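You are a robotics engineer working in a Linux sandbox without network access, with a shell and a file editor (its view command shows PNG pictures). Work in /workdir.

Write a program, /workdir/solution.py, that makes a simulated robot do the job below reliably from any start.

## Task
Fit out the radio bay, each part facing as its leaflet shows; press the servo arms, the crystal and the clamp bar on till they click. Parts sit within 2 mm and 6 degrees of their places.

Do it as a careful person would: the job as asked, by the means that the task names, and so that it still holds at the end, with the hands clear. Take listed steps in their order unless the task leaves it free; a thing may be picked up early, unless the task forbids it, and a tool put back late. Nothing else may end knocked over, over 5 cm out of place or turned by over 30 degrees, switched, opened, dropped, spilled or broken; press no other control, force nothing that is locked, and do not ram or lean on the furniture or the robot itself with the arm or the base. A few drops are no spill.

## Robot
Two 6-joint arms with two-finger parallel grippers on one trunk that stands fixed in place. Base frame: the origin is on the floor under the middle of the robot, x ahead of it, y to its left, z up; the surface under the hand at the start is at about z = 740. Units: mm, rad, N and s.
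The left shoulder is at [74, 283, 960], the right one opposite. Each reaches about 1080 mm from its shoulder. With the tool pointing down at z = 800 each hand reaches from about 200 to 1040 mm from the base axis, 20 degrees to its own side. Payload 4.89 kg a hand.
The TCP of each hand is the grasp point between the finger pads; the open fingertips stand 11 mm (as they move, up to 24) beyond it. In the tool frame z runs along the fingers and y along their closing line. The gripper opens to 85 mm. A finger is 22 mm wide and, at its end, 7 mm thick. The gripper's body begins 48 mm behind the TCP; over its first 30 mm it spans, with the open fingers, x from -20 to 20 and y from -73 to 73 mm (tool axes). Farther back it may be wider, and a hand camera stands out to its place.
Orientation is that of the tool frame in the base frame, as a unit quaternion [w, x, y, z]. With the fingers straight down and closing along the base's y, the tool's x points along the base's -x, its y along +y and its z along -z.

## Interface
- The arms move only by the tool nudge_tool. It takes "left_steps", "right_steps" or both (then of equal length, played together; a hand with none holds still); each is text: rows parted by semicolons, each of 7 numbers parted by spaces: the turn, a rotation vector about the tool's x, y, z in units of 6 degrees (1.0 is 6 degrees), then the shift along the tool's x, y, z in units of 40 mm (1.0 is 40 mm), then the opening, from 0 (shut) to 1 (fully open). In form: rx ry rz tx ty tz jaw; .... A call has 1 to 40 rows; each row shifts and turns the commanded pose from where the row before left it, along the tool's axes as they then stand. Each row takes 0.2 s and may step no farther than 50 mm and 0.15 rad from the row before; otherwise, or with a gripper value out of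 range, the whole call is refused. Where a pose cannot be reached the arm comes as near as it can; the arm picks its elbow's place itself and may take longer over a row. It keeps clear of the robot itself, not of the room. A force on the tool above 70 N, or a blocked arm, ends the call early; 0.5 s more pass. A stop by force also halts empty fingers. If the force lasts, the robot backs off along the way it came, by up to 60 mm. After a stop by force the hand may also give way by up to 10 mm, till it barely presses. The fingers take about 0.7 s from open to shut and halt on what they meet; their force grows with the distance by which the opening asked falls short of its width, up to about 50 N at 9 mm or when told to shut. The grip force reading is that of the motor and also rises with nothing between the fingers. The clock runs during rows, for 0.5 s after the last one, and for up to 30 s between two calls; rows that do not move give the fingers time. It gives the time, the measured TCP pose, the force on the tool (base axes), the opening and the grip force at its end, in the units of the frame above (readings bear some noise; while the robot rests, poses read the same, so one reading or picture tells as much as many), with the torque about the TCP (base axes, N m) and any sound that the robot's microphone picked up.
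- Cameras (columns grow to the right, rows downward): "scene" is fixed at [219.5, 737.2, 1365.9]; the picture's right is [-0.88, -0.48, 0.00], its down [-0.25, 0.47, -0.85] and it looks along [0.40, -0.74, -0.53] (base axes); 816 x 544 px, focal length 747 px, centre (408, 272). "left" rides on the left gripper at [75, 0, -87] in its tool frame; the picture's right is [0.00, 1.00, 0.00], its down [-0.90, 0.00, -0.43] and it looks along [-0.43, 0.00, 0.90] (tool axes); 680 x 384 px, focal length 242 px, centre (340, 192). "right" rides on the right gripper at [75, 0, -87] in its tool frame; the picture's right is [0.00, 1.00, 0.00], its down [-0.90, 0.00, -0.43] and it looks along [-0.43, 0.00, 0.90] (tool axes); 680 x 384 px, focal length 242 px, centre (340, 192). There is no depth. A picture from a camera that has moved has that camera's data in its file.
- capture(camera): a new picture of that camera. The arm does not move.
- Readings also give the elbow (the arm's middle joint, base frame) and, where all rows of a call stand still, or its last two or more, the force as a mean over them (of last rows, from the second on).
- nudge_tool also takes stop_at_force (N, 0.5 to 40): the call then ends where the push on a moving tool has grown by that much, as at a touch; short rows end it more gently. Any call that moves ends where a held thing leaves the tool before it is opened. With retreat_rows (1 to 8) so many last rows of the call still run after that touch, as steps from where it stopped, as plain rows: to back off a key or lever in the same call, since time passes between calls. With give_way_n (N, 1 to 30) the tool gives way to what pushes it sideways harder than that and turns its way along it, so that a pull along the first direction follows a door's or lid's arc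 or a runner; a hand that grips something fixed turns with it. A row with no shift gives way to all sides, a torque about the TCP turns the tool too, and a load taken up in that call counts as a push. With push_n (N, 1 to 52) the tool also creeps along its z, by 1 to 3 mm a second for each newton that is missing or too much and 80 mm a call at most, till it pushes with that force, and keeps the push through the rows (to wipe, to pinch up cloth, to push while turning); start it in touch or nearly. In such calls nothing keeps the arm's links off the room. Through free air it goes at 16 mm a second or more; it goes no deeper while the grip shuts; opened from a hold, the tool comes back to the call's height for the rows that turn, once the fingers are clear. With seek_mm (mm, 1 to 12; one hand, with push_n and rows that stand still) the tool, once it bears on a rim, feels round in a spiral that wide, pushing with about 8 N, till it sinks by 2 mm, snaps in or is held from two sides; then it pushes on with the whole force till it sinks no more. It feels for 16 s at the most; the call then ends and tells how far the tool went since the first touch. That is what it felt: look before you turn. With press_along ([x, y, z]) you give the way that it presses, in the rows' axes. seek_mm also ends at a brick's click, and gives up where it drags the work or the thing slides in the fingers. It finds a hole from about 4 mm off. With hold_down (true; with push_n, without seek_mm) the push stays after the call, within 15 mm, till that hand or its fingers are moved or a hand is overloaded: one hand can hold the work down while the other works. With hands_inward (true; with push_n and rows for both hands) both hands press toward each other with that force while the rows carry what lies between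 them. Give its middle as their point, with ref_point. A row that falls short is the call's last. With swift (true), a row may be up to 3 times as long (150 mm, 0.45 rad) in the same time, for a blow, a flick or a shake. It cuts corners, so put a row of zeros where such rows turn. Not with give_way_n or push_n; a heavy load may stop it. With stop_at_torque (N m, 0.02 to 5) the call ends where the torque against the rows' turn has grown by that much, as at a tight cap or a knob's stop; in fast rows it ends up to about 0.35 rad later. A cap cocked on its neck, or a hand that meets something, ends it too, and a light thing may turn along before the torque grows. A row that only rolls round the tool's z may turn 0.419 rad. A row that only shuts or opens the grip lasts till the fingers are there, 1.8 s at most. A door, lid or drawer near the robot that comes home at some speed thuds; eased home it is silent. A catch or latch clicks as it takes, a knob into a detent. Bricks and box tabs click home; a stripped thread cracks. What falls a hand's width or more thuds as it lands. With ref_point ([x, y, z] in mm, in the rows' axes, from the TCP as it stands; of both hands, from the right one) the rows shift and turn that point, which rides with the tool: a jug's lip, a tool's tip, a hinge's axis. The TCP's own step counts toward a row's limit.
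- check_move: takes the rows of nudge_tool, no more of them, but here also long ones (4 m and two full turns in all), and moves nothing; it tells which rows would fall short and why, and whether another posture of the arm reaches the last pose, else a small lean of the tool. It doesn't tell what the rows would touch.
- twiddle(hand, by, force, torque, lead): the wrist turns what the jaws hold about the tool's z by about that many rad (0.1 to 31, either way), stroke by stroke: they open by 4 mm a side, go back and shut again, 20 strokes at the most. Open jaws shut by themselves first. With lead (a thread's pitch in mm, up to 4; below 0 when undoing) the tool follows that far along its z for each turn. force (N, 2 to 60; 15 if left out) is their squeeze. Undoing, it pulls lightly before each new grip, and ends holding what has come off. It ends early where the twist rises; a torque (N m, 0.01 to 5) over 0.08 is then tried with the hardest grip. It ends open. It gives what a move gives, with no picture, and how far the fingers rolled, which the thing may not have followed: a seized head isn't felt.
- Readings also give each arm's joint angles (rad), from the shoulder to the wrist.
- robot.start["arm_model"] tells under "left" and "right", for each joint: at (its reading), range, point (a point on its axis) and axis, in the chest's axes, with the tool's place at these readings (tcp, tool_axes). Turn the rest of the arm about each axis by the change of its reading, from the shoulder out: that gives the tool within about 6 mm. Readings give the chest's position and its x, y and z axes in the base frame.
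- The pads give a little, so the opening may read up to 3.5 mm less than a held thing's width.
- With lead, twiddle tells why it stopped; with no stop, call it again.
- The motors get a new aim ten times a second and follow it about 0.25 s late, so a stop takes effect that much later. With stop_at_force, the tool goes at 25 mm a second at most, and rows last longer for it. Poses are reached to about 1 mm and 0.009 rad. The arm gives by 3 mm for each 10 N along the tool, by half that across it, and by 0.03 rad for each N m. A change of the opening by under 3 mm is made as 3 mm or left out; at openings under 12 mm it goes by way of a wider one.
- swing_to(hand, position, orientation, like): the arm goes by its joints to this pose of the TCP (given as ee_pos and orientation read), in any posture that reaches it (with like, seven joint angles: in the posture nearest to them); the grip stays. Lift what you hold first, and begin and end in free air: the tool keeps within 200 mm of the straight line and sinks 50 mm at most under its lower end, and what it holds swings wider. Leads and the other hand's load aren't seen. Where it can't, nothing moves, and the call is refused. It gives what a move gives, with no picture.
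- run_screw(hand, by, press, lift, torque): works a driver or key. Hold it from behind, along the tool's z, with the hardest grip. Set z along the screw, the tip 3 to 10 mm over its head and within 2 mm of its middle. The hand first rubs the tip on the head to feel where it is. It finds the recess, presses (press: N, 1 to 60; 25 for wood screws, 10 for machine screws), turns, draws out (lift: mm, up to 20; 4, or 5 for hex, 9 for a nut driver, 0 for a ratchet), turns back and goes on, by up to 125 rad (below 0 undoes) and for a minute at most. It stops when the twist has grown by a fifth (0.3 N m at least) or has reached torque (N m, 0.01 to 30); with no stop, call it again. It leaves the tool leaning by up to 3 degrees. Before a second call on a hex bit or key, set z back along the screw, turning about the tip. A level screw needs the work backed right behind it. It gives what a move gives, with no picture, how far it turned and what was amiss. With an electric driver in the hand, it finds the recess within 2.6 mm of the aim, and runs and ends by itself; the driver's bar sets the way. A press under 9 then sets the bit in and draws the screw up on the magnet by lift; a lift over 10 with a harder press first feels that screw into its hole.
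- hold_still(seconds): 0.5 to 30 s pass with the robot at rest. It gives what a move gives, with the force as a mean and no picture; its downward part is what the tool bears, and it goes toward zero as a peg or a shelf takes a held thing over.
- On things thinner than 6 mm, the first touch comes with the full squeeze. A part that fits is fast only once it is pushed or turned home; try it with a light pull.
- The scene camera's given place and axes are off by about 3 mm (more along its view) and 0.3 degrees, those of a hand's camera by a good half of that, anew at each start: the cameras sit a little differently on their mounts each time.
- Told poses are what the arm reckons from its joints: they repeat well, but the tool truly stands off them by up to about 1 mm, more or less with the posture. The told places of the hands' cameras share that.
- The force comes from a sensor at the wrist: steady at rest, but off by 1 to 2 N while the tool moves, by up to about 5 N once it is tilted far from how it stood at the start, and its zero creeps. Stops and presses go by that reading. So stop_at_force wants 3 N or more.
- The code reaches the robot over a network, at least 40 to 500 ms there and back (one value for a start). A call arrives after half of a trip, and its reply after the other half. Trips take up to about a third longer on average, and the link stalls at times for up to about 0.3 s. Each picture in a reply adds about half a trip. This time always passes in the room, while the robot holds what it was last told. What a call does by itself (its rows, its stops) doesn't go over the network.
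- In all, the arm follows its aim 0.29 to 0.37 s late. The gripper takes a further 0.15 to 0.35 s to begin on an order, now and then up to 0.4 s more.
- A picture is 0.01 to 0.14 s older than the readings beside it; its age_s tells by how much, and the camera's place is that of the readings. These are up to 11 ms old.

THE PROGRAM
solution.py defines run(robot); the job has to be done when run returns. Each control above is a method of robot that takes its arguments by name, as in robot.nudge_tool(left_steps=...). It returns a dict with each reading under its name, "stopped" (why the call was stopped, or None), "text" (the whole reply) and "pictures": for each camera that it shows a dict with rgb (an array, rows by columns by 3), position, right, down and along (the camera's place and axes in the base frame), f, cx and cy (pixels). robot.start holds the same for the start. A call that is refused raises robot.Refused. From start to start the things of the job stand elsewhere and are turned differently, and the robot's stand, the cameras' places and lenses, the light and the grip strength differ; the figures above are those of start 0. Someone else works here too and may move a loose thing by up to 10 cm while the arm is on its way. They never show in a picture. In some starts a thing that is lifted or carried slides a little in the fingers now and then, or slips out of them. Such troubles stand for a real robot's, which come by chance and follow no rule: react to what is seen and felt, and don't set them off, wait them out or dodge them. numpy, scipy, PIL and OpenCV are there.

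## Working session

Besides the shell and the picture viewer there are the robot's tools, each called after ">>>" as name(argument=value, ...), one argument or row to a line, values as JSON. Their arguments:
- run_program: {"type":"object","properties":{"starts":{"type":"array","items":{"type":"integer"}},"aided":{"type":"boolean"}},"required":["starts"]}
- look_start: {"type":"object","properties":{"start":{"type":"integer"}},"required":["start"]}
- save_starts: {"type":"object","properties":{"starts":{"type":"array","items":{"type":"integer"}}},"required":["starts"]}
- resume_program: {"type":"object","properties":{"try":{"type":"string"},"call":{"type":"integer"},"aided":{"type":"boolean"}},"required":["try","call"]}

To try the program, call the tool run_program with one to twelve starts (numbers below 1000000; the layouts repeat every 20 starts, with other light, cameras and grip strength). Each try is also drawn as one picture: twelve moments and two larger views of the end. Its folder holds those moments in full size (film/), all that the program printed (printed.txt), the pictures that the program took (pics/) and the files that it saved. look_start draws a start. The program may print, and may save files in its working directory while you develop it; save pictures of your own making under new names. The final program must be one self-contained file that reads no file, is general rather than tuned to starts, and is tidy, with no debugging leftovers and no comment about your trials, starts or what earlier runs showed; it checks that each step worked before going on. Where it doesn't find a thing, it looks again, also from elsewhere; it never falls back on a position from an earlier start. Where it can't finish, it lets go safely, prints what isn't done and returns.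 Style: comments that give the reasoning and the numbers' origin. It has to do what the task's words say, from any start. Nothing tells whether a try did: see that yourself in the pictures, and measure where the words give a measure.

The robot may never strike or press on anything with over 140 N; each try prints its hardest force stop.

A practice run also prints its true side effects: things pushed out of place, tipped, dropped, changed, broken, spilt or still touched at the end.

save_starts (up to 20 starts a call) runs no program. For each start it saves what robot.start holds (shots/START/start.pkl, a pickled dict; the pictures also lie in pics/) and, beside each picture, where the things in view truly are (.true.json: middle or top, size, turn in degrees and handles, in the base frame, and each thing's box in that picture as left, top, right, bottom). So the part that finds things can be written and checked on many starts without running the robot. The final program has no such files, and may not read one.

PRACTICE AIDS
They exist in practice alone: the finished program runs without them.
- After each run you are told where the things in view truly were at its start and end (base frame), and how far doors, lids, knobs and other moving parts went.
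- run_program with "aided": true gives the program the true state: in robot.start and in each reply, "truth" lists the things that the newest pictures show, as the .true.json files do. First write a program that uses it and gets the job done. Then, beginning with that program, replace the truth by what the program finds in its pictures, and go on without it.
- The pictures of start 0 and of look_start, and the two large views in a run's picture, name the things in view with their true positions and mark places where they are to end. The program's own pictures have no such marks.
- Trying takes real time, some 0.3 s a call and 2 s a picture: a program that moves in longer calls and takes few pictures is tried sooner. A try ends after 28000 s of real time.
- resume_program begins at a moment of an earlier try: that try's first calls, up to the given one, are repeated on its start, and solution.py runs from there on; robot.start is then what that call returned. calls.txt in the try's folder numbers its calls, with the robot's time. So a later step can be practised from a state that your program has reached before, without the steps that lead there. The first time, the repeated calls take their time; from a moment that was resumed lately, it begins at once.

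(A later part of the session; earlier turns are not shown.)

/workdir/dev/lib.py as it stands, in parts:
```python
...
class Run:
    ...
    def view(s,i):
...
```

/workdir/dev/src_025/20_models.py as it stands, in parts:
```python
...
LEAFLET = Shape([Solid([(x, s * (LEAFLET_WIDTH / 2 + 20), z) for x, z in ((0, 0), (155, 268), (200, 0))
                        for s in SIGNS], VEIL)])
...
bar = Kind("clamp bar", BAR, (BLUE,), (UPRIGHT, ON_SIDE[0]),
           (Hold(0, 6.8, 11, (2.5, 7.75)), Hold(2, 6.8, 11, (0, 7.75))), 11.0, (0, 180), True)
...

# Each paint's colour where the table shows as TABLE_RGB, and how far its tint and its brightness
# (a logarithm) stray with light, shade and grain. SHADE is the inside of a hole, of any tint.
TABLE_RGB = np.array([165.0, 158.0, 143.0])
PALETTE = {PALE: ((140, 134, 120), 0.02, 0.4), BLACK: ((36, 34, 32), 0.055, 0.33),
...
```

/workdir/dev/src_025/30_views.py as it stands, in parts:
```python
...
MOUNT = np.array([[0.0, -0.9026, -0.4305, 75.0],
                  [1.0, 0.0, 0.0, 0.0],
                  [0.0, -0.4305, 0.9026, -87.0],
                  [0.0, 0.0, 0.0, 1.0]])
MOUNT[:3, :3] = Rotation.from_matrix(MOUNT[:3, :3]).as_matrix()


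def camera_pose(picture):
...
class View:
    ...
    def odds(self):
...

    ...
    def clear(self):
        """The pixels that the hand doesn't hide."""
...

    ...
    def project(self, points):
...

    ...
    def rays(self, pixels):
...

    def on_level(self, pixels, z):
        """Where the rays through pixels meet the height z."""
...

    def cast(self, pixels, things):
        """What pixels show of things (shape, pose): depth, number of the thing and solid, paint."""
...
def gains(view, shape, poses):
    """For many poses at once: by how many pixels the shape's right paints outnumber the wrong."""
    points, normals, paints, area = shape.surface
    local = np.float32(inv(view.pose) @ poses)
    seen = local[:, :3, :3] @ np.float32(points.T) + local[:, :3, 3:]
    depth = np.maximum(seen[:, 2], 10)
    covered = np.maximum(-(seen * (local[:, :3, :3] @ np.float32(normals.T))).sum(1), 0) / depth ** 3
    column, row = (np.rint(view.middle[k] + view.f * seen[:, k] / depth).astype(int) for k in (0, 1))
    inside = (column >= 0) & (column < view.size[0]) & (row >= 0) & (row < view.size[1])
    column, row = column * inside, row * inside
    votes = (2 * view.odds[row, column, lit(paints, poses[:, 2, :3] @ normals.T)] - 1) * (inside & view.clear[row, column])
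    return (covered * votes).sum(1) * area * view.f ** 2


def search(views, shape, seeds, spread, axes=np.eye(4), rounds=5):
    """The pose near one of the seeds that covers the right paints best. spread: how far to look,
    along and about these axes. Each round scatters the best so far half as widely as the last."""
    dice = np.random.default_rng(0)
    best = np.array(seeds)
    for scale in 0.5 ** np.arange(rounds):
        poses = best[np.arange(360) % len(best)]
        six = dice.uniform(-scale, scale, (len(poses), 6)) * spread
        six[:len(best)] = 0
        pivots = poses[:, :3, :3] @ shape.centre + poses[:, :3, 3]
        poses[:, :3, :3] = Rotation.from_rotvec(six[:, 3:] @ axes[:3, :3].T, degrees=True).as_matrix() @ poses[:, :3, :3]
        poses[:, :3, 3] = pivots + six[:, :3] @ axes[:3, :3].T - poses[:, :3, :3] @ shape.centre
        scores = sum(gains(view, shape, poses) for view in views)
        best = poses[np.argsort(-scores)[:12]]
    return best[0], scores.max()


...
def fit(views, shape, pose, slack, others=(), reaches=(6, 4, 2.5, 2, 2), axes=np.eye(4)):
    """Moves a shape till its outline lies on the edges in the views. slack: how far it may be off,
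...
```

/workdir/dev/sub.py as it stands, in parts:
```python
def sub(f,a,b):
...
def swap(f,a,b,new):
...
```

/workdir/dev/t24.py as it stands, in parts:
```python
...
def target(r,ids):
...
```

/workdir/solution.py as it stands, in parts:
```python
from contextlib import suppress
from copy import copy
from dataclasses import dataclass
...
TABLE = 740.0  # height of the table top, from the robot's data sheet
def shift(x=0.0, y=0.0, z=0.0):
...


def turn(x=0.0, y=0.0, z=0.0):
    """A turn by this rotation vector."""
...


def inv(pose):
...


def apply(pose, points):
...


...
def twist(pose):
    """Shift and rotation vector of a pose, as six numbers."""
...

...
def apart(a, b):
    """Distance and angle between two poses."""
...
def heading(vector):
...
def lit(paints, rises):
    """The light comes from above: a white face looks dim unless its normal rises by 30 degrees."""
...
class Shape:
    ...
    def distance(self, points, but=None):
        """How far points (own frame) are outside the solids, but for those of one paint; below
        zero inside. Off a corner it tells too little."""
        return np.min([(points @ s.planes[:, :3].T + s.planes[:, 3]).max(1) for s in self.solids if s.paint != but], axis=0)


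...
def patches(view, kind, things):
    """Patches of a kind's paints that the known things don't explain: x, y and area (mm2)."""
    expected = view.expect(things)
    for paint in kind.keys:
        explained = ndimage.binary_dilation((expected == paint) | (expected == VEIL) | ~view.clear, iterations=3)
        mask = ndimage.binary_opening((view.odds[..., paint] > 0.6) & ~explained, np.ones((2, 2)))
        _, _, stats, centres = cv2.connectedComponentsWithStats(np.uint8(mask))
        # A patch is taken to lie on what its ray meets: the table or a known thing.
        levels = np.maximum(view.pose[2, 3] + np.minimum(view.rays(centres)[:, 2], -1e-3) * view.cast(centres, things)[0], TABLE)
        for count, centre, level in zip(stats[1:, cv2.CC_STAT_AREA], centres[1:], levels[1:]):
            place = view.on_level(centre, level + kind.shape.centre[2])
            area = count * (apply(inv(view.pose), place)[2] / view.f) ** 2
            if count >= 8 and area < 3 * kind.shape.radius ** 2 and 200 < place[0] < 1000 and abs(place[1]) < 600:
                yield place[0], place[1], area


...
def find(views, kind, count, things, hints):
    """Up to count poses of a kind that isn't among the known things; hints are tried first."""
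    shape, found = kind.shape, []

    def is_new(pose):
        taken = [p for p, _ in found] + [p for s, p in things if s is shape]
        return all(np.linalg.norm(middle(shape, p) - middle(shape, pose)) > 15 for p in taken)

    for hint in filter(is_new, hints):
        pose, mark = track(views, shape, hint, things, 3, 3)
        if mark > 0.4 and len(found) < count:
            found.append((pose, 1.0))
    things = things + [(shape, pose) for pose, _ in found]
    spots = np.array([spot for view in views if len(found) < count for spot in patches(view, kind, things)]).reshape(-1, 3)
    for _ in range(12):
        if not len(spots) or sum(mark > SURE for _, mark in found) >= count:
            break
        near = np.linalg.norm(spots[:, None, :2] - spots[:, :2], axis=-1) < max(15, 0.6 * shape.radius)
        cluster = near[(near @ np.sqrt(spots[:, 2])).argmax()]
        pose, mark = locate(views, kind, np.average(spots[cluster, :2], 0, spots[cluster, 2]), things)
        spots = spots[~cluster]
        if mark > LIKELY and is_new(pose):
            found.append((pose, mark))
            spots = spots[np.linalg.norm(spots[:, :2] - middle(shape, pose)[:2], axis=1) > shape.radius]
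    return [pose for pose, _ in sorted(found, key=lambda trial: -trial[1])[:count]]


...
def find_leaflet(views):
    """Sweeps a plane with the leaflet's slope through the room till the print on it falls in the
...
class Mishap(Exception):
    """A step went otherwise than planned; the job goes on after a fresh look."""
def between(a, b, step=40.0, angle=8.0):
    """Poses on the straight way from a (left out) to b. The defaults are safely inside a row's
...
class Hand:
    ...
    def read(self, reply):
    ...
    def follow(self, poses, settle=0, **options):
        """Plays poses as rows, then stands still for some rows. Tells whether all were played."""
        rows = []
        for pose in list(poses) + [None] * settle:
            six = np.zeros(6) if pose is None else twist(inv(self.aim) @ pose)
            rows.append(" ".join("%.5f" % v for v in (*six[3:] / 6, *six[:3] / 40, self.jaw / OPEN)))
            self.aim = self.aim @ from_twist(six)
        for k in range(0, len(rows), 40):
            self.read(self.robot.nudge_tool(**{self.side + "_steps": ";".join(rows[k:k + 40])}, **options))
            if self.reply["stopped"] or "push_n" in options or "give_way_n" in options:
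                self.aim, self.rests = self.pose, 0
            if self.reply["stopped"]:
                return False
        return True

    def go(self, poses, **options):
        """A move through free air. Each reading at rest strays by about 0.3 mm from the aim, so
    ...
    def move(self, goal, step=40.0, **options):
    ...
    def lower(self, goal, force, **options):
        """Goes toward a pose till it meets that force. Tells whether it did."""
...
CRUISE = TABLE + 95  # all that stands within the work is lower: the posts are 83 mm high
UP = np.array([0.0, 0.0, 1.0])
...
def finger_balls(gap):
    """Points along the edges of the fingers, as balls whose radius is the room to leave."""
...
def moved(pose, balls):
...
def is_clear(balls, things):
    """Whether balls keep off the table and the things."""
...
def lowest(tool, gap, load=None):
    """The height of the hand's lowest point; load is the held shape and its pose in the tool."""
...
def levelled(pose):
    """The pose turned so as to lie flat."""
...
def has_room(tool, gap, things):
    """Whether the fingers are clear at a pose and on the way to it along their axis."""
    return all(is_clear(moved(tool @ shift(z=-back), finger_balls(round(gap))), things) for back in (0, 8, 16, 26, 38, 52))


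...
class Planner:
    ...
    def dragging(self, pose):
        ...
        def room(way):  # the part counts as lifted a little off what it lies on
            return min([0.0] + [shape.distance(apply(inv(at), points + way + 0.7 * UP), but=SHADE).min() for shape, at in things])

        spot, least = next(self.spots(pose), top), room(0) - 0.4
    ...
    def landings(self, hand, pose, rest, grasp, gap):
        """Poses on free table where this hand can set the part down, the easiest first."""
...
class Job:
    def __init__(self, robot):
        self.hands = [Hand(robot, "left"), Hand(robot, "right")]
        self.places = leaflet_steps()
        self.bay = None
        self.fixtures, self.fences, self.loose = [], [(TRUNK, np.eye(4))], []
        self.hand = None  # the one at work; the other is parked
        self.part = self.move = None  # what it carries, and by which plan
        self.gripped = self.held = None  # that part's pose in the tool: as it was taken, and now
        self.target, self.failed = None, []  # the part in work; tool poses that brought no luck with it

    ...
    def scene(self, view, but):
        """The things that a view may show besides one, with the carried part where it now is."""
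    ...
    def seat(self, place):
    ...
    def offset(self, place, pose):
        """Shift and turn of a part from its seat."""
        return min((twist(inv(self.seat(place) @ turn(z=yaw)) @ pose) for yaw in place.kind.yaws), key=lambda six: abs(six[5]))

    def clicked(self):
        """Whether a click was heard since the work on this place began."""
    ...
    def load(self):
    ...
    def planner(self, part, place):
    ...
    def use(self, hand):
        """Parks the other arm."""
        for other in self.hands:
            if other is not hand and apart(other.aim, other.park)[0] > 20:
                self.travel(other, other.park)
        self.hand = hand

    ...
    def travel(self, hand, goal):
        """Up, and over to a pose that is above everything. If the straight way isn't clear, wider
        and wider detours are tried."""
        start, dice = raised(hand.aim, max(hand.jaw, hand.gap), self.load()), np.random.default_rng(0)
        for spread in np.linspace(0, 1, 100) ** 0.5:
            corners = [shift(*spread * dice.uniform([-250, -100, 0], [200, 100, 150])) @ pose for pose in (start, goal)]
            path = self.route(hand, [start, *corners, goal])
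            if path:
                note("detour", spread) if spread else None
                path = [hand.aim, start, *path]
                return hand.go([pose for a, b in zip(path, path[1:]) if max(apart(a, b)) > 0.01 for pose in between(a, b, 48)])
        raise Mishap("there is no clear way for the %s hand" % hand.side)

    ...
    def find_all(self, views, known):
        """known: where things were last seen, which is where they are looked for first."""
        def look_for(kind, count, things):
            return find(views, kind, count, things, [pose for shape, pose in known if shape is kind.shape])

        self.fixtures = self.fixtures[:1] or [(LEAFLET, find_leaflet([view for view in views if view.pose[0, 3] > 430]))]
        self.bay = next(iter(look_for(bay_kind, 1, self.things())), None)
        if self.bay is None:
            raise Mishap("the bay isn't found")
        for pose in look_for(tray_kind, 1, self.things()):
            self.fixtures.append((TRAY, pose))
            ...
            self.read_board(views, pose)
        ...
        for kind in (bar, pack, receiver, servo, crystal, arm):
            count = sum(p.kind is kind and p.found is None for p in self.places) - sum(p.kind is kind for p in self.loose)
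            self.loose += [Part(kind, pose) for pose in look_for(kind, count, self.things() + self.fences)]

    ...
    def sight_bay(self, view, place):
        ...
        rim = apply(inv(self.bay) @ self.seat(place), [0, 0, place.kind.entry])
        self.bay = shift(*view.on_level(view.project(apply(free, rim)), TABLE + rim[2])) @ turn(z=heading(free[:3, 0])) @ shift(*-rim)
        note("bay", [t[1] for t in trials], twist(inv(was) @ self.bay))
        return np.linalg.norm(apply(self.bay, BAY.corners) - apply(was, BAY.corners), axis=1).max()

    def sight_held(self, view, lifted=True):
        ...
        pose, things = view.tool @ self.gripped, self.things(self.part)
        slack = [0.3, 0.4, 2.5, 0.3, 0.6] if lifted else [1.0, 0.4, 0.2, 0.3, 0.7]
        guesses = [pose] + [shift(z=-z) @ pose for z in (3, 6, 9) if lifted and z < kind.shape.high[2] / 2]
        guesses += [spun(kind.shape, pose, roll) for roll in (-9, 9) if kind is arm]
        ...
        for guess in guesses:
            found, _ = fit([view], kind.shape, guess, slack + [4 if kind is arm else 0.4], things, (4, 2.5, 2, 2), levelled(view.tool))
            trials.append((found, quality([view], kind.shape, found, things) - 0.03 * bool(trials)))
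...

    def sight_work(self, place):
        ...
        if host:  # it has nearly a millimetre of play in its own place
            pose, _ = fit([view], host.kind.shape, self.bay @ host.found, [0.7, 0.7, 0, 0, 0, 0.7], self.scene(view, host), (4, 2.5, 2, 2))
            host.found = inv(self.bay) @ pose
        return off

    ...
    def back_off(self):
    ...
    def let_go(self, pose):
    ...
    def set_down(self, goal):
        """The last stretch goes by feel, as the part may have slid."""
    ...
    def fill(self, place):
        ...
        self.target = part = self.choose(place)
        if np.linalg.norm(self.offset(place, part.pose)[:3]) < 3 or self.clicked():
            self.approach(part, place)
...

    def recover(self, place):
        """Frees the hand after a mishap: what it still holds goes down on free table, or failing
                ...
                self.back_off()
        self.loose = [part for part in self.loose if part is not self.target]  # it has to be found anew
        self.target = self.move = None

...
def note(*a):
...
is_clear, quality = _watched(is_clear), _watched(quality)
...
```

```bash
cd /workdir; cat > dev/e40.py <<'EOF'
exec(open('/workdir/dev/sub.py').read())
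sub(10, 'from contextlib import suppress\n', '''"""Fits out the radio bay in the leaflet's order: servos, arms, receiver, crystal, pack, clamp bar.

The hand cameras find each thing by matching a model of its shape and paints to their pictures. One
arm works at a time while the other is parked. A part is pinched, turned upright or handed over by
way of the table if need be, measured in the fingers together with its place, lowered in by feel,
looked at, and pressed till it clicks. After a mishap the hand is freed, the table is looked over
anew, and the step is tried again.
"""

from contextlib import suppress
''')
sub(10, '''        return np.min([(points @ s.planes[:, :3].T + s.planes[:, 3]).max(1) for s in self.solids if s.paint != but], axis=0)''',
'''        planes = [solid.planes for solid in self.solids if solid.paint != but]
        return np.min([(points @ p[:, :3].T + p[:, 3]).max(1) for p in planes], axis=0)''')
# palette goes with the pictures
s=open('/workdir/src/20_models.py').read(); i=s.index("\n\n# Each paint's colour"); pal=s[i+2:]; open('/workdir/src/20_models.py','w').write(s[:i])
sub(30, "MOUNT[:3, :3] = Rotation.from_matrix(MOUNT[:3, :3]).as_matrix()\n", "MOUNT[:3, :3] = Rotation.from_matrix(MOUNT[:3, :3]).as_matrix()\n\n"+pal)
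sub(30, '''    votes = (2 * view.odds[row, column, lit(paints, poses[:, 2, :3] @ normals.T)] - 1) * (inside & view.clear[row, column])
''', '''    odds = view.odds[row, column, lit(paints, poses[:, 2, :3] @ normals.T)]
    votes = (2 * odds - 1) * (inside & view.clear[row, column])
''')
sub(30, '''        poses[:, :3, :3] = Rotation.from_rotvec(six[:, 3:] @ axes[:3, :3].T, degrees=True).as_matrix() @ poses[:, :3, :3]
''', '''        turns = Rotation.from_rotvec(six[:, 3:] @ axes[:3, :3].T, degrees=True).as_matrix()
        poses[:, :3, :3] = turns @ poses[:, :3, :3]
''')
sub(35, '''        levels = np.maximum(view.pose[2, 3] + np.minimum(view.rays(centres)[:, 2], -1e-3) * view.cast(centres, things)[0], TABLE)
''', '''        slopes, depths = np.minimum(view.rays(centres)[:, 2], -1e-3), view.cast(centres, things)[0]
        levels = np.maximum(view.pose[2, 3] + slopes * depths, TABLE)
''')
sub(35, '''    spots = np.array([spot for view in views if len(found) < count for spot in patches(view, kind, things)]).reshape(-1, 3)
''', '''    spots = np.array([spot for view in views if len(found) < count for spot in patches(view, kind, things)])
''')
sub(50, '''    return all(is_clear(moved(tool @ shift(z=-back), finger_balls(round(gap))), things) for back in (0, 8, 16, 26, 38, 52))
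''', '''    fingers = finger_balls(round(gap))
    return all(is_clear(moved(tool @ shift(z=-back), fingers), things) for back in (0, 8, 16, 26, 38, 52))
''')
sub(50, '''            return min([0.0] + [shape.distance(apply(inv(at), points + way + 0.7 * UP), but=SHADE).min() for shape, at in things])
''', '''            there = points + way + 0.7 * UP
            return min([0.0] + [shape.distance(apply(inv(at), there), but=SHADE).min() for shape, at in things])
''')
sub(60, '''        return min((twist(inv(self.seat(place) @ turn(z=yaw)) @ pose) for yaw in place.kind.yaws), key=lambda six: abs(six[5]))
''', '''        offsets = [twist(inv(self.seat(place) @ turn(z=yaw)) @ pose) for yaw in place.kind.yaws]
        return min(offsets, key=lambda six: abs(six[5]))

    def is_at(self, place, pose):
        """Whether a part is down in its place; the rims hold it up by 3.5 mm at the least."""
        return np.linalg.norm(self.offset(place, pose)[:3]) < 3
''')
sub(60, '''        if np.linalg.norm(self.offset(place, part.pose)[:3]) < 3 or self.clicked():''', '''        if self.is_at(place, part.pose) or self.clicked():''')
sub(60, '''                return hand.go([pose for a, b in zip(path, path[1:]) if max(apart(a, b)) > 0.01 for pose in between(a, b, 48)])
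''', '''                legs = [between(a, b, 48) for a, b in zip(path, path[1:]) if max(apart(a, b)) > 0.01]
                return hand.go([pose for leg in legs for pose in leg])
''')
sub(60, '''        self.fixtures = self.fixtures[:1] or [(LEAFLET, find_leaflet([view for view in views if view.pose[0, 3] > 430]))]
''', '''        forward = [view for view in views if view.pose[0, 3] > 430]  # the others show too little of the leaflet
        self.fixtures = self.fixtures[:1] or [(LEAFLET, find_leaflet(forward))]
''')
sub(60, '''            count = sum(p.kind is kind and p.found is None for p in self.places) - sum(p.kind is kind for p in self.loose)
''', '''            needed = sum(p.kind is kind and p.found is None for p in self.places)
            count = needed - sum(p.kind is kind for p in self.loose)
''')
sub(60, '''        self.bay = shift(*view.on_level(view.project(apply(free, rim)), TABLE + rim[2])) @ turn(z=heading(free[:3, 0])) @ shift(*-rim)
''', '''        spot = view.on_level(view.project(apply(free, rim)), TABLE + rim[2])
        self.bay = shift(*spot) @ turn(z=heading(free[:3, 0])) @ shift(*-rim)
''')
sub(60, '''        slack = [0.3, 0.4, 2.5, 0.3, 0.6] if lifted else [1.0, 0.4, 0.2, 0.3, 0.7]
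''', '''        slack = ([0.3, 0.4, 2.5, 0.3, 0.6] if lifted else [1.0, 0.4, 0.2, 0.3, 0.7]) + [4 if kind is arm else 0.4]
''')
sub(60, "slack + [4 if kind is arm else 0.4], things", "slack, things")
sub(60, '''            pose, _ = fit([view], host.kind.shape, self.bay @ host.found, [0.7, 0.7, 0, 0, 0, 0.7], self.scene(view, host), (4, 2.5, 2, 2))
''', '''            pose, _ = fit([view], host.kind.shape, self.bay @ host.found, [0.7, 0.7, 0, 0, 0, 0.7],
                          self.scene(view, host), (4, 2.5, 2, 2))
''')
sub(60, "        self.hand = None  # the one at work; the other is parked", "        self.hand = self.hands[0]  # the one at work; the other is parked")
sub(60, '''                self.travel(other, other.park)
''', '''                self.hand = other
                self.travel(other, other.park)
''')
swap(60, "    def recover(self, place):", "        self.loose = [part for part in self.loose if part is not self.target]", '''    def put_away(self, place):
        """The carried part goes down on free table, or failing that, on what is under it."""
        hand, pose = self.hand, self.hand.pose @ self.held
        goals = self.planner(self.part, place).landings(hand, pose, levelled(pose), inv(self.held), self.move.gap)
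        with suppress(Mishap):
            for goal in islice(goals, 1):
                self.set_down(goal)
        if self.part and hand.gap > 3:
            hand.lower(shift(z=TABLE - lowest(hand.pose, hand.gap, self.load())) @ hand.pose, 4)

    def recover(self, place):
        """Frees the hand after a mishap; a part that is already in its place stays there."""
        hand = self.hand
        if self.target and self.move and not self.part:
            self.failed.append(self.target.pose @ self.move.grasp)
        if self.part and hand.gap > 3 and not self.clicked() and not self.is_at(place, hand.pose @ self.held):
            with suppress(Mishap):
                self.put_away(place)
        with suppress(Mishap):
            if self.part:
                self.let_go(self.part.pose)
            elif lowest(hand.pose, hand.gap) < CRUISE - 5:
                self.back_off()
''')
sub(40, '''            self.read(self.robot.nudge_tool(**{self.side + "_steps": ";".join(rows[k:k + 40])}, **options))
''', '''            try:
                self.read(self.robot.nudge_tool(**{self.side + "_steps": ";".join(rows[k:k + 40])}, **options))
            except self.robot.Refused as refusal:
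                self.aim, self.rests = self.pose, 0
                raise Mishap("a move was refused: %s" % refusal) from None
''')
EOF
python dev/e40.py
cat > dev/final.sh <<'EOF'
#!/bin/bash
# solution.py = src/* without the logging lines
cd /workdir; cat src/[0-9]*.py | grep -v '^ *note(' > solution.py; python -m py_compile solution.py && wc -l solution.py; grep -n "note(" solution.py; awk 'length > 120 {print FNR": "$0}' solution.py
EOF
chmod +x dev/final.sh; dev/final.sh; tail -5 src/20_models.py | cat -A | tail -3; sed -n 1,32p src/30_views.py
```

```text
1760 solution.py
        solids += [Solid([(a * width, s * (y + radius * c), z + radius * d) for a in SIGNS for y, z in ends$
                          for c, d in ring], VEIL) for s in SIGNS]$
    return Shape(solids + [box(20, 30, (-70, -48), VEIL), rod(0, 0, 40, (-240, -62), VEIL)])$


# ------------------------------------------------------------------------------------------------
# Pictures
# ------------------------------------------------------------------------------------------------

# The hand camera in the tool frame, from the data sheet: columns are right, down, along, place.
MOUNT = np.array([[0.0, -0.9026, -0.4305, 75.0],
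                  [1.0, 0.0, 0.0, 0.0],
                  [0.0, -0.4305, 0.9026, -87.0],
                  [0.0, 0.0, 0.0, 1.0]])
MOUNT[:3, :3] = Rotation.from_matrix(MOUNT[:3, :3]).as_matrix()

# Each paint's colour where the table shows as TABLE_RGB, and how far its tint and its brightness
# (a logarithm) stray with light, shade and grain. SHADE is the inside of a hole, of any tint.
TABLE_RGB = np.array([165.0, 158.0, 143.0])
PALETTE = {PALE: ((140, 134, 120), 0.02, 0.4), BLACK: ((36, 34, 32), 0.055, 0.33),
           BLUE: ((37, 55, 96), 0.025, 0.3), BRASS: ((88, 62, 18), 0.05, 0.33),
           YELLOW: ((138, 113, 28), 0.02, 0.25), ORANGE: ((138, 73, 30), 0.03, 0.27),
           TEAL: ((38, 61, 62), 0.03, 0.28), RED: ((92, 34, 33), 0.035, 0.27),
           WOOD: ((132, 109, 79), 0.015, 0.24), BROWN: ((78, 59, 43), 0.02, 0.25),
           GREEN: ((40, 75, 42), 0.04, 0.35), WHITE: ((145, 142, 136), 0.02, 0.35),
           STEEL: ((100, 97, 92), 0.035, 0.33), SHADE: ((24, 23, 21), 0.5, 0.4),
           DIM: ((90, 87, 80), 0.05, 0.5)}


def camera_pose(picture):
    pose = shift(*picture["position"])
    axes = np.column_stack([picture["right"], picture["down"], picture["along"]])
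    pose[:3, :3] = Rotation.from_matrix(axes).as_matrix()
    return pose
```

>>> run_program(
  starts=[301,302,305,306,307,308,310,311,313,314],
)

```text
start 301: the program ran to its end; ended at 582 s after 271 calls; force stops 0; side effects: none; picture: runs/026_start301/film.png
truly, at the start (base frame, mm): radio bay middle [666.0, -92.0, 781.0], turned -87.0 degrees; standard servo middle [375.0, -96.0, 762.0], turned -78.0 degrees; standard servo middle [389.0, 175.0, 762.0], turned -116.0 degrees; standard servo middle [470.0, 117.0, 762.0], turned 34.0 degrees; radio receiver middle [380.0, -162.0, 750.0], turned -47.0 degrees; receiver pack middle [532.0, -216.0, 754.0], turned 118.0 degrees; servo arm middle [520.0, 21.0, 765.0], turned -94.0 degrees; servo arm middle [517.0, -14.0, 765.0], turned -94.0 degrees; servo arm middle [515.0, -48.0, 765.0], turned -94.0 degrees; receiver crystal middle [606.0, 111.0, 743.0], turned 11.0 degrees; clamp bar middle [509.0, -143.0, 762.0], turned -94.0 degrees; green scrap tray middle [600.0, -460.0, 757.0], turned -90.0 degrees; small parts board middle [514.0, -61.0, 752.0], turned -94.0 degrees; leaflet middle [866.0, -22.0, 873.0], turned -94.0 degrees; broken propeller middle [640.0, -683.0, 859.0], turned -90.0 degrees; drive plate middle [640.0, -690.0, 850.0], turned -90.0 degrees
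truly, at the end (base frame, mm): radio bay middle [666.0, -92.0, 781.0], turned -87.0 degrees; standard servo middle [667.0, -104.0, 779.0], turned -87.0 degrees; standard servo middle [669.0, -149.0, 779.0], turned 93.0 degrees; standard servo middle [672.0, -194.0, 779.0], turned -87.0 degrees; radio receiver middle [664.0, -54.0, 792.0], turned -87.0 degrees; receiver pack middle [661.0, 5.0, 796.0], turned 93.0 degrees; servo arm middle [677.0, -104.0, 802.0], turned -85.0 degrees; servo arm middle [659.0, -150.0, 802.0], turned -87.0 degrees; servo arm middle [682.0, -193.0, 802.0], turned -86.0 degrees; receiver crystal middle [652.0, -55.0, 805.0], turned 93.0 degrees; clamp bar middle [660.0, 5.0, 816.0], turned -87.0 degrees; green scrap tray middle [600.0, -460.0, 757.0], turned -90.0 degrees; spinner cone middle [640.0, -690.0, 894.0], turned -90.0 degrees; broken propeller middle [640.0, -683.0, 859.0], turned -90.0 degrees; drive plate middle [640.0, -690.0, 850.0], turned -90.0 degrees; motor test stand middle [640.0, -690.0, 818.0], turned -90.0 degrees
The radio bay is fitted out.

start 302: the program ran to its end; ended at 861 s after 378 calls; force stops 0; side effects: none; picture: runs/026_start302/film.png
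truly, at the start (base frame, mm): radio bay middle [695.0, -6.0, 781.0], turned -87.0 degrees; standard servo middle [434.0, 196.0, 762.0], turned -119.0 degrees; standard servo middle [409.0, 19.0, 762.0], turned 36.0 degrees; standard servo middle [448.0, 306.0, 762.0], turned -32.0 degrees; radio receiver middle [566.0, -141.0, 750.0], turned -107.0 degrees; receiver pack middle [469.0, -85.0, 754.0], turned -146.0 degrees; servo arm middle [536.0, 173.0, 765.0], turned -90.0 degrees; servo arm middle [536.0, 138.0, 765.0], turned -90.0 degrees; servo arm middle [536.0, 103.0, 765.0], turned -90.0 degrees; receiver crystal middle [635.0, 277.0, 743.0], turned -2.0 degrees; clamp bar middle [535.0, 8.0, 762.0], turned -90.0 degrees; green scrap tray middle [600.0, -360.0, 757.0], turned -90.0 degrees; spinner cone middle [640.0, -590.0, 894.0], turned -90.0 degrees; broken propeller middle [640.0, -583.0, 859.0], turned -90.0 degrees; drive plate middle [640.0, -590.0, 850.0], turned -90.0 degrees; small parts board middle [536.0, 90.0, 752.0], turned -90.0 degrees
truly, at the end (base frame, mm): radio bay middle [695.0, -6.0, 781.0], turned -87.0 degrees; standard servo middle [699.0, -63.0, 779.0], turned 93.0 degrees; standard servo middle [696.0, -17.0, 779.0], turned -87.0 degrees; standard servo middle [701.0, -107.0, 779.0], turned -87.0 degrees; radio receiver middle [694.0, 32.0, 792.0], turned -87.0 degrees; receiver pack middle [690.0, 91.0, 796.0], turned -87.0 degrees; servo arm middle [706.0, -17.0, 802.0], turned -88.0 degrees; servo arm middle [689.0, -63.0, 802.0], turned -87.0 degrees; servo arm middle [711.0, -107.0, 802.0], turned -87.0 degrees; receiver crystal middle [682.0, 31.0, 805.0], turned -89.0 degrees; clamp bar middle [690.0, 91.0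, 816.0], turned -87.0 degrees; broken propeller middle [640.0, -583.0, 859.0], turned -90.0 degrees; green scrap tray middle [600.0, -360.0, 757.0], turned -90.0 degrees; motor test stand middle [640.0, -590.0, 818.0], turned -90.0 degrees
Trouble with a servo: the left hand was stopped: stopped in row 5 (left hand): the held thing left the tool; the commanded pose is now the measured one.
Trouble with a servo: the left hand was stopped: stopped in row 6 (left hand): the held thing left the tool; the commanded pose is now the measured one.
Trouble with a servo: the left hand was stopped: stopped in row 9 (left hand): the held thing left the tool; the commanded pose is now the measured one.
The radio bay is fitted out.

start 305: the program ran to its end; ended at 504 s after 273 calls; force stops 0; side effects: none; picture: runs/026_start305/film.png
truly, at the start (base frame, mm): radio bay middle [702.0, 72.0, 781.0], turned -88.0 degrees; standard servo middle [771.0, 259.0, 762.0], turned -162.0 degrees; standard servo middle [573.0, 233.0, 762.0], turned -178.0 degrees; standard servo middle [649.0, 299.0, 762.0], turned -91.0 degrees; radio receiver middle [611.0, -187.0, 750.0], turned -10.0 degrees; receiver pack middle [623.0, -118.0, 754.0], turned 144.0 degrees; servo arm middle [553.0, 125.0, 765.0], turned -99.0 degrees; servo arm middle [547.0, 90.0, 765.0], turned -99.0 degrees; servo arm middle [542.0, 55.0, 765.0], turned -99.0 degrees; receiver crystal middle [778.0, -112.0, 743.0], turned 83.0 degrees; clamp bar middle [526.0, -38.0, 762.0], turned -99.0 degrees; green scrap tray middle [650.0, -310.0, 757.0], turned -90.0 degrees; small parts board middle [539.0, 43.0, 752.0], turned -99.0 degrees; leaflet middle [929.0, -3.0, 873.0], turned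 -90.0 degrees; spinner cone middle [690.0, -540.0, 894.0], turned -90.0 degrees; broken propeller middle [690.0, -533.0, 859.0], turned -90.0 degrees
truly, at the end (base frame, mm): radio bay middle [702.0, 72.0, 781.0], turned -88.0 degrees; standard servo middle [703.0, 61.0, 779.0], turned -88.0 degrees; standard servo middle [704.0, 15.0, 779.0], turned 92.0 degrees; standard servo middle [706.0, -29.0, 779.0], turned -88.0 degrees; radio receiver middle [702.0, 110.0, 792.0], turned -88.0 degrees; receiver pack middle [699.0, 169.0, 796.0], turned 91.0 degrees; servo arm middle [713.0, 61.0, 802.0], turned -88.0 degrees; servo arm middle [694.0, 15.0, 802.0], turned -89.0 degrees; servo arm middle [716.0, -29.0, 802.0], turned -88.0 degrees; receiver crystal middle [690.0, 110.0, 805.0], turned 92.0 degrees; clamp bar middle [699.0, 169.0, 816.0], turned -88.0 degrees; broken propeller middle [690.0, -533.0, 859.0], turned -90.0 degrees; motor test stand middle [690.0, -540.0, 818.0], turned -90.0 degrees; green scrap tray middle [650.0, -310.0, 757.0], turned -90.0 degrees
The radio bay is fitted out.

start 306: the program ran to its end; ended at 497 s after 267 calls; force stops 0; side effects: none; picture: runs/026_start306/film.png
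truly, at the start (base frame, mm): radio bay middle [731.0, 123.0, 781.0], turned -78.0 degrees; standard servo middle [557.0, 24.0, 762.0], turned -96.0 degrees; standard servo middle [662.0, 316.0, 762.0], turned -65.0 degrees; standard servo middle [529.0, 375.0, 762.0], turned -114.0 degrees; radio receiver middle [672.0, -120.0, 750.0], turned -35.0 degrees; receiver pack middle [433.0, 11.0, 754.0], turned -41.0 degrees; servo arm middle [567.0, 241.0, 765.0], turned -87.0 degrees; servo arm middle [568.0, 206.0, 765.0], turned -87.0 degrees; servo arm middle [570.0, 171.0, 765.0], turned -87.0 degrees; receiver crystal middle [645.0, 456.0, 743.0], turned -14.0 degrees; clamp bar middle [574.0, 76.0, 762.0], turned -87.0 degrees; green scrap tray middle [650.0, -260.0, 757.0], turned -90.0 degrees; small parts board middle [571.0, 159.0, 752.0], turned -87.0 degrees; spinner cone middle [690.0, -490.0, 894.0], turned -90.0 degrees; broken propeller middle [690.0, -483.0, 859.0], turned -90.0 degrees; drive plate middle [690.0, -490.0, 850.0], turned -90.0 degrees
truly, at the end (base frame, mm): radio bay middle [731.0, 123.0, 781.0], turned -78.0 degrees; standard servo middle [743.0, 67.0, 779.0], turned 102.0 degrees; standard servo middle [753.0, 23.0, 779.0], turned -78.0 degrees; standard servo middle [734.0, 111.0, 779.0], turned -78.0 degrees; radio receiver middle [723.0, 160.0, 792.0], turned -78.0 degrees; receiver pack middle [711.0, 218.0, 796.0], turned -79.0 degrees; servo arm middle [744.0, 113.0, 802.0], turned -80.0 degrees; servo arm middle [734.0, 65.0, 802.0], turned -78.0 degrees; servo arm middle [763.0, 25.0, 802.0], turned -78.0 degrees; receiver crystal middle [712.0, 157.0, 805.0], turned -78.0 degrees; clamp bar middle [710.0, 217.0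, 816.0], turned -78.0 degrees; spinner cone middle [690.0, -490.0, 894.0], turned -90.0 degrees; broken propeller middle [690.0, -483.0, 859.0], turned -90.0 degrees; drive plate middle [690.0, -490.0, 850.0], turned -90.0 degrees; motor test stand middle [690.0, -490.0, 818.0], turned -90.0 degrees; green scrap tray middle [650.0, -260.0, 757.0], turned -90.0 degrees
Trouble with a receiver: the left hand was stopped: stopped in row 14 (left hand): the held thing left the tool; the commanded pose is now the measured one.
The radio bay is fitted out.

start 307: the program ran to its end; ended at 507 s after 280 calls; force stops 0; side effects: none; picture: runs/026_start307/film.png
truly, at the start (base frame, mm): radio bay middle [770.0, 20.0, 781.0], turned -90.0 degrees; standard servo middle [508.0, 219.0, 762.0], turned -91.0 degrees; standard servo middle [826.0, 256.0, 762.0], turned 143.0 degrees; standard servo middle [860.0, 97.0, 762.0], turned 7.0 degrees; radio receiver middle [608.0, -150.0, 750.0], turned -75.0 degrees; receiver pack middle [483.0, -7.0, 754.0], turned 68.0 degrees; servo arm middle [610.0, 105.0, 765.0], turned -90.0 degrees; servo arm middle [610.0, 70.0, 765.0], turned -90.0 degrees; servo arm middle [610.0, 35.0, 765.0], turned -90.0 degrees; receiver crystal middle [688.0, 49.0, 743.0], turned 152.0 degrees; clamp bar middle [610.0, -60.0, 762.0], turned -90.0 degrees; green scrap tray middle [700.0, -360.0, 757.0], turned -90.0 degrees; spinner cone middle [740.0, -590.0, 894.0], turned -90.0 degrees; broken propeller middle [740.0, -583.0, 859.0], turned -90.0 degrees; drive plate middle [740.0, -590.0, 850.0], turned -90.0 degrees; small parts board middle [610.0, 22.0, 752.0], turned -90.0 degrees
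truly, at the end (base frame, mm): radio bay middle [770.0, 20.0, 781.0], turned -90.0 degrees; standard servo middle [770.0, 8.0, 779.0], turned -90.0 degrees; standard servo middle [770.0, -37.0, 779.0], turned 90.0 degrees; standard servo middle [770.0, -82.0, 779.0], turned -90.0 degrees; radio receiver middle [770.0, 58.0, 792.0], turned -90.0 degrees; receiver pack middle [770.0, 117.0, 796.0], turned 90.0 degrees; servo arm middle [780.0, 8.0, 802.0], turned -91.0 degrees; servo arm middle [760.0, -37.0, 802.0], turned -90.0 degrees; servo arm middle [780.0, -82.0, 802.0], turned -90.0 degrees; receiver crystal middle [758.0, 58.0, 805.0], turned 90.0 degrees; clamp bar middle [770.0, 117.0, 816.0], turned -90.0 degrees; spinner cone middle [740.0, -590.0, 894.0], turned -90.0 degrees; broken propeller middle [740.0, -583.0, 859.0], turned -90.0 degrees; drive plate middle [740.0, -590.0, 850.0], turned -90.0 degrees; green scrap tray middle [700.0, -360.0, 757.0], turned -90.0 degrees; motor test stand middle [740.0, -590.0, 818.0], turned -90.0 degrees
The radio bay is fitted out.

start 308: the program ran to its end; ended at 578 s after 295 calls; force stops 0; side effects: none; picture: runs/026_start308/film.png
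truly, at the start (base frame, mm): radio bay middle [715.0, -70.0, 781.0], turned -83.0 degrees; standard servo middle [408.0, -29.0, 762.0], turned -101.0 degrees; standard servo middle [639.0, 265.0, 762.0], turned -94.0 degrees; standard servo middle [738.0, 121.0, 762.0], turned -122.0 degrees; radio receiver middle [743.0, -265.0, 750.0], turned 173.0 degrees; receiver pack middle [783.0, -348.0, 754.0], turned -22.0 degrees; servo arm middle [509.0, -76.0, 765.0], turned -75.0 degrees; servo arm middle [518.0, -110.0, 765.0], turned -75.0 degrees; servo arm middle [528.0, -144.0, 765.0], turned -75.0 degrees; receiver crystal middle [663.0, 100.0, 743.0], turned 115.0 degrees; clamp bar middle [552.0, -235.0, 762.0], turned -75.0 degrees; green scrap tray middle [650.0, -460.0, 757.0], turned -90.0 degrees; spinner cone middle [690.0, -690.0, 894.0], turned -90.0 degrees; broken propeller middle [690.0, -683.0, 859.0], turned -90.0 degrees; drive plate middle [690.0, -690.0, 850.0], turned -90.0 degrees; motor test stand middle [690.0, -690.0, 818.0], turned -90.0 degrees
truly, at the end (base frame, mm): radio bay middle [715.0, -70.0, 781.0], turned -83.0 degrees; standard servo middle [728.0, -170.0, 779.0], turned -83.0 degrees; standard servo middle [722.0, -126.0, 779.0], turned 97.0 degrees; standard servo middle [716.0, -81.0, 779.0], turned -83.0 degrees; radio receiver middle [710.0, -32.0, 792.0], turned -83.0 degrees; receiver pack middle [702.0, 27.0, 796.0], turned -82.0 degrees; servo arm middle [726.0, -80.0, 802.0], turned -83.0 degrees; servo arm middle [712.0, -127.0, 802.0], turned -83.0 degrees; servo arm middle [738.0, -169.0, 802.0], turned -82.0 degrees; receiver crystal middle [698.0, -34.0, 805.0], turned 98.0 degrees; clamp bar middle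 [702.0, 27.0, 816.0], turned -82.0 degrees; green scrap tray middle [650.0, -460.0, 757.0], turned -90.0 degrees; broken propeller middle [690.0, -683.0, 859.0], turned -90.0 degrees; drive plate middle [690.0, -690.0, 850.0], turned -90.0 degrees; small parts board middle [531.0, -156.0, 752.0], turned -75.0 degrees; motor test stand middle [690.0, -690.0, 818.0], turned -90.0 degrees
Trouble with a receiver: the receiver isn't where it was.
The radio bay is fitted out.

start 310: the program ran to its end; ended at 632 s after 290 calls; force stops 0; side effects: none; picture: runs/026_start310/film.png
truly, at the start (base frame, mm): radio bay middle [694.0, 22.0, 781.0], turned 86.0 degrees; standard servo middle [739.0, 240.0, 762.0], turned -24.0 degrees; standard servo middle [474.0, 192.0, 762.0], turned -160.0 degrees; standard servo middle [666.0, 216.0, 762.0], turned -43.0 degrees; radio receiver middle [535.0, -218.0, 750.0], turned -169.0 degrees; receiver pack middle [725.0, -302.0, 754.0], turned 38.0 degrees; servo arm middle [542.0, 93.0, 765.0], turned -84.0 degrees; servo arm middle [546.0, 58.0, 765.0], turned -84.0 degrees; servo arm middle [550.0, 23.0, 765.0], turned -84.0 degrees; receiver crystal middle [782.0, -165.0, 743.0], turned -110.0 degrees; clamp bar middle [560.0, -71.0, 762.0], turned -84.0 degrees; green scrap tray middle [650.0, -410.0, 757.0], turned -90.0 degrees; small parts board middle [551.0, 11.0, 752.0], turned -84.0 degrees; leaflet middle [916.0, 41.0, 873.0], turned -92.0 degrees
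truly, at the end (base frame, mm): radio bay middle [694.0, 22.0, 781.0], turned 86.0 degrees; standard servo middle [698.0, 79.0, 779.0], turned -94.0 degrees; standard servo middle [695.0, 33.0, 779.0], turned 87.0 degrees; standard servo middle [701.0, 124.0, 779.0], turned 87.0 degrees; radio receiver middle [692.0, -17.0, 792.0], turned 86.0 degrees; receiver pack middle [688.0, -75.0, 796.0], turned 87.0 degrees; servo arm middle [685.0, 34.0, 802.0], turned -94.0 degrees; servo arm middle [708.0, 78.0, 802.0], turned -95.0 degrees; servo arm middle [691.0, 124.0, 802.0], turned -92.0 degrees; receiver crystal middle [704.0, -17.0, 805.0], turned -92.0 degrees; clamp bar middle [688.0, -75.0, 816.0], turned -94.0 degrees; broken propeller middle [690.0, -633.0, 859.0], turned -90.0 degrees; green scrap tray middle [650.0, -410.0, 757.0], turned -90.0 degrees; folded blue t-shirt middle [620.0, 693.0, 771.0], turned -89.0 degrees; motor test stand middle [690.0, -640.0, 818.0], turned -90.0 degrees; folded blue t-shirt middle [623.0, 697.0, 750.0], turned -91.0 degrees
Trouble with a crystal: the crystal isn't where it was.
The radio bay is fitted out.

start 311: the program ran to its end; ended at 620 s after 265 calls; force stops 0; side effects: none; picture: runs/026_start311/film.png
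truly, at the start (base frame, mm): radio bay middle [788.0, 19.0, 781.0], turned -92.0 degrees; standard servo middle [733.0, 255.0, 762.0], turned -166.0 degrees; standard servo middle [651.0, 215.0, 762.0], turned 5.0 degrees; standard servo middle [508.0, 128.0, 762.0], turned -59.0 degrees; radio receiver middle [708.0, -208.0, 750.0], turned 75.0 degrees; receiver pack middle [639.0, -318.0, 754.0], turned -119.0 degrees; servo arm middle [594.0, 44.0, 765.0], turned -109.0 degrees; servo arm middle [583.0, 11.0, 765.0], turned -109.0 degrees; servo arm middle [572.0, -22.0, 765.0], turned -109.0 degrees; receiver crystal middle [683.0, -1.0, 743.0], turned -81.0 degrees; clamp bar middle [542.0, -112.0, 762.0], turned -109.0 degrees; green scrap tray middle [700.0, -460.0, 757.0], turned -90.0 degrees; spinner cone middle [740.0, -690.0, 894.0], turned -90.0 degrees; small parts board middle [568.0, -34.0, 752.0], turned -109.0 degrees; broken propeller middle [740.0, -683.0, 859.0], turned -90.0 degrees; drive plate middle [740.0, -690.0, 850.0], turned -90.0 degrees
truly, at the end (base frame, mm): radio bay middle [788.0, 19.0, 781.0], turned -92.0 degrees; standard servo middle [788.0, 7.0, 779.0], turned -92.0 degrees; standard servo middle [786.0, -38.0, 779.0], turned 88.0 degrees; standard servo middle [785.0, -83.0, 779.0], turned -92.0 degrees; radio receiver middle [790.0, 57.0, 792.0], turned -92.0 degrees; receiver pack middle [792.0, 116.0, 796.0], turned 88.0 degrees; servo arm middle [798.0, 6.0, 802.0], turned -92.0 degrees; servo arm middle [777.0, -37.0, 802.0], turned -92.0 degrees; servo arm middle [795.0, -83.0, 802.0], turned -92.0 degrees; receiver crystal middle [778.0, 57.0, 805.0], turned -94.0 degrees; clamp bar middle [792.0, 116.0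, 816.0], turned -92.0 degrees; green scrap tray middle [700.0, -460.0, 757.0], turned -90.0 degrees; spinner cone middle [740.0, -690.0, 894.0], turned -90.0 degrees; broken propeller middle [740.0, -683.0, 859.0], turned -90.0 degrees; drive plate middle [740.0, -690.0, 850.0], turned -90.0 degrees
The radio bay is fitted out.

start 313: the program ran to its end; ended at 548 s after 272 calls; force stops 0; side effects: none; picture: runs/026_start313/film.png
truly, at the start (base frame, mm): radio bay middle [691.0, -54.0, 781.0], turned -95.0 degrees; standard servo middle [832.0, 221.0, 762.0], turned 69.0 degrees; standard servo middle [545.0, 187.0, 762.0], turned 126.0 degrees; standard servo middle [648.0, 239.0, 762.0], turned 175.0 degrees; radio receiver middle [650.0, -257.0, 750.0], turned 135.0 degrees; receiver pack middle [444.0, -296.0, 754.0], turned 4.0 degrees; servo arm middle [541.0, 15.0, 765.0], turned -92.0 degrees; servo arm middle [540.0, -20.0, 765.0], turned -92.0 degrees; servo arm middle [539.0, -55.0, 765.0], turned -92.0 degrees; receiver crystal middle [545.0, -289.0, 743.0], turned -177.0 degrees; clamp bar middle [536.0, -150.0, 762.0], turned -92.0 degrees; green scrap tray middle [600.0, -410.0, 757.0], turned -90.0 degrees; spinner cone middle [640.0, -640.0, 894.0], turned -90.0 degrees; broken propeller middle [640.0, -633.0, 859.0], turned -90.0 degrees; drive plate middle [640.0, -640.0, 850.0], turned -90.0 degrees; motor test stand middle [640.0, -640.0, 818.0], turned -90.0 degrees
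truly, at the end (base frame, mm): radio bay middle [691.0, -54.0, 781.0], turned -95.0 degrees; standard servo middle [690.0, -66.0, 779.0], turned -95.0 degrees; standard servo middle [686.0, -111.0, 779.0], turned 85.0 degrees; standard servo middle [682.0, -156.0, 779.0], turned -95.0 degrees; radio receiver middle [695.0, -16.0, 792.0], turned -95.0 degrees; receiver pack middle [700.0, 42.0, 796.0], turned 85.0 degrees; servo arm middle [700.0, -67.0, 802.0], turned -95.0 degrees; servo arm middle [676.0, -110.0, 802.0], turned -93.0 degrees; servo arm middle [692.0, -157.0, 802.0], turned -95.0 degrees; receiver crystal middle [683.0, -15.0, 805.0], turned -95.0 degrees; clamp bar middle [700.0, 42.0, 816.0], turned -95.0 degrees; spinner cone middle [640.0, -640.0, 894.0], turned -90.0 degrees; broken propeller middle [640.0, -633.0, 859.0], turned -90.0 degrees; drive plate middle [640.0, -640.0, 850.0], turned -90.0 degrees; green scrap tray middle [600.0, -410.0, 757.0], turned -90.0 degrees; folded blue t-shirt middle [570.0, 693.0, 771.0], turned -89.0 degrees
The radio bay is fitted out.

start 314: the program ran to its end; ended at 610 s after 272 calls; force stops 0; side effects: none; picture: runs/026_start314/film.png
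truly, at the start (base frame, mm): radio bay middle [692.0, 70.0, 781.0], turned -96.0 degrees; standard servo middle [757.0, 312.0, 762.0], turned -23.0 degrees; standard servo middle [617.0, 260.0, 762.0], turned -8.0 degrees; standard servo middle [657.0, 352.0, 762.0], turned -152.0 degrees; radio receiver middle [495.0, -54.0, 750.0], turned -118.0 degrees; receiver pack middle [660.0, -150.0, 754.0], turned 30.0 degrees; servo arm middle [512.0, 201.0, 765.0], turned -93.0 degrees; servo arm middle [510.0, 166.0, 765.0], turned -93.0 degrees; servo arm middle [509.0, 131.0, 765.0], turned -93.0 degrees; receiver crystal middle [583.0, -77.0, 743.0], turned 20.0 degrees; clamp bar middle [504.0, 36.0, 762.0], turned -93.0 degrees; green scrap tray middle [600.0, -310.0, 757.0], turned -90.0 degrees; small parts board middle [508.0, 118.0, 752.0], turned -93.0 degrees; spinner cone middle [640.0, -540.0, 894.0], turned -90.0 degrees; broken propeller middle [640.0, -533.0, 859.0], turned -90.0 degrees; drive plate middle [640.0, -540.0, 850.0], turned -90.0 degrees
truly, at the end (base frame, mm): radio bay middle [692.0, 70.0, 781.0], turned -96.0 degrees; standard servo middle [686.0, 14.0, 779.0], turned 84.0 degrees; standard servo middle [691.0, 58.0, 779.0], turned -96.0 degrees; standard servo middle [680.0, -31.0, 779.0], turned -96.0 degrees; radio receiver middle [696.0, 108.0, 792.0], turned -97.0 degrees; receiver pack middle [703.0, 167.0, 796.0], turned 84.0 degrees; servo arm middle [701.0, 57.0, 802.0], turned -98.0 degrees; servo arm middle [676.0, 15.0, 802.0], turned -95.0 degrees; servo arm middle [690.0, -32.0, 802.0], turned -96.0 degrees; receiver crystal middle [685.0, 109.0, 805.0], turned 83.0 degrees; clamp bar middle [703.0, 167.0, 816.0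], turned -97.0 degrees; spinner cone middle [640.0, -540.0, 894.0], turned -90.0 degrees; broken propeller middle [640.0, -533.0, 859.0], turned -90.0 degrees; drive plate middle [640.0, -540.0, 850.0], turned -90.0 degrees; motor test stand middle [640.0, -540.0, 818.0], turned -90.0 degrees; green scrap tray middle [600.0, -310.0, 757.0], turned -90.0 degrees
The radio bay is fitted out.
```

View /workdir/runs/026_start301/film.png

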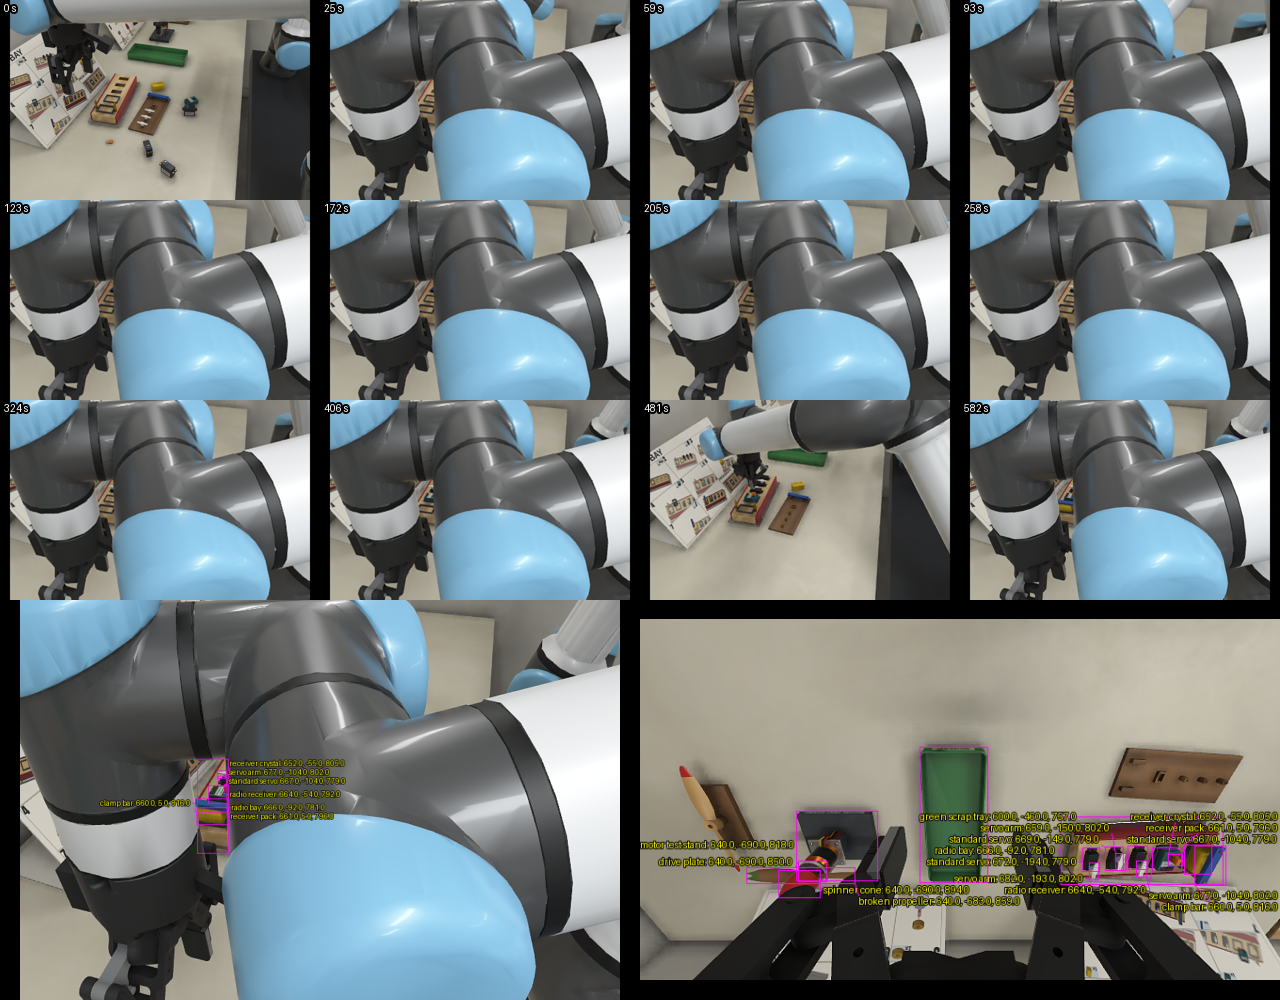

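```bash
cd /workdir; cp solution.py dev/solution_026.py; ls dev/*.png | head -40; ls runs/026_start301 runs/026_start301/film; ls runs/026_start301/pics | head -20; ls runs/026_start301/pics | wc -l
```

```text
dev/m1.png
dev/m2.png
runs/026_start301:
calls.txt
film
film.png
pics
printed.txt
solution.py

runs/026_start301/film:
00_0s.png
01_25s.png
02_59s.png
03_93s.png
04_123s.png
05_172s.png
06_205s.png
07_258s.png
08_324s.png
09_406s.png
10_481s.png
11_582s.png
000_left.json
000_left.png
000_right.json
000_right.png
000_scene.json
000_scene.png
003_left.json
003_left.png
006_left.json
006_left.png
009_left.json
009_left.png
013_right.json
013_right.png
015_right.json
015_right.png
018_right.json
018_right.png
021_right.json
021_right.png
182
```

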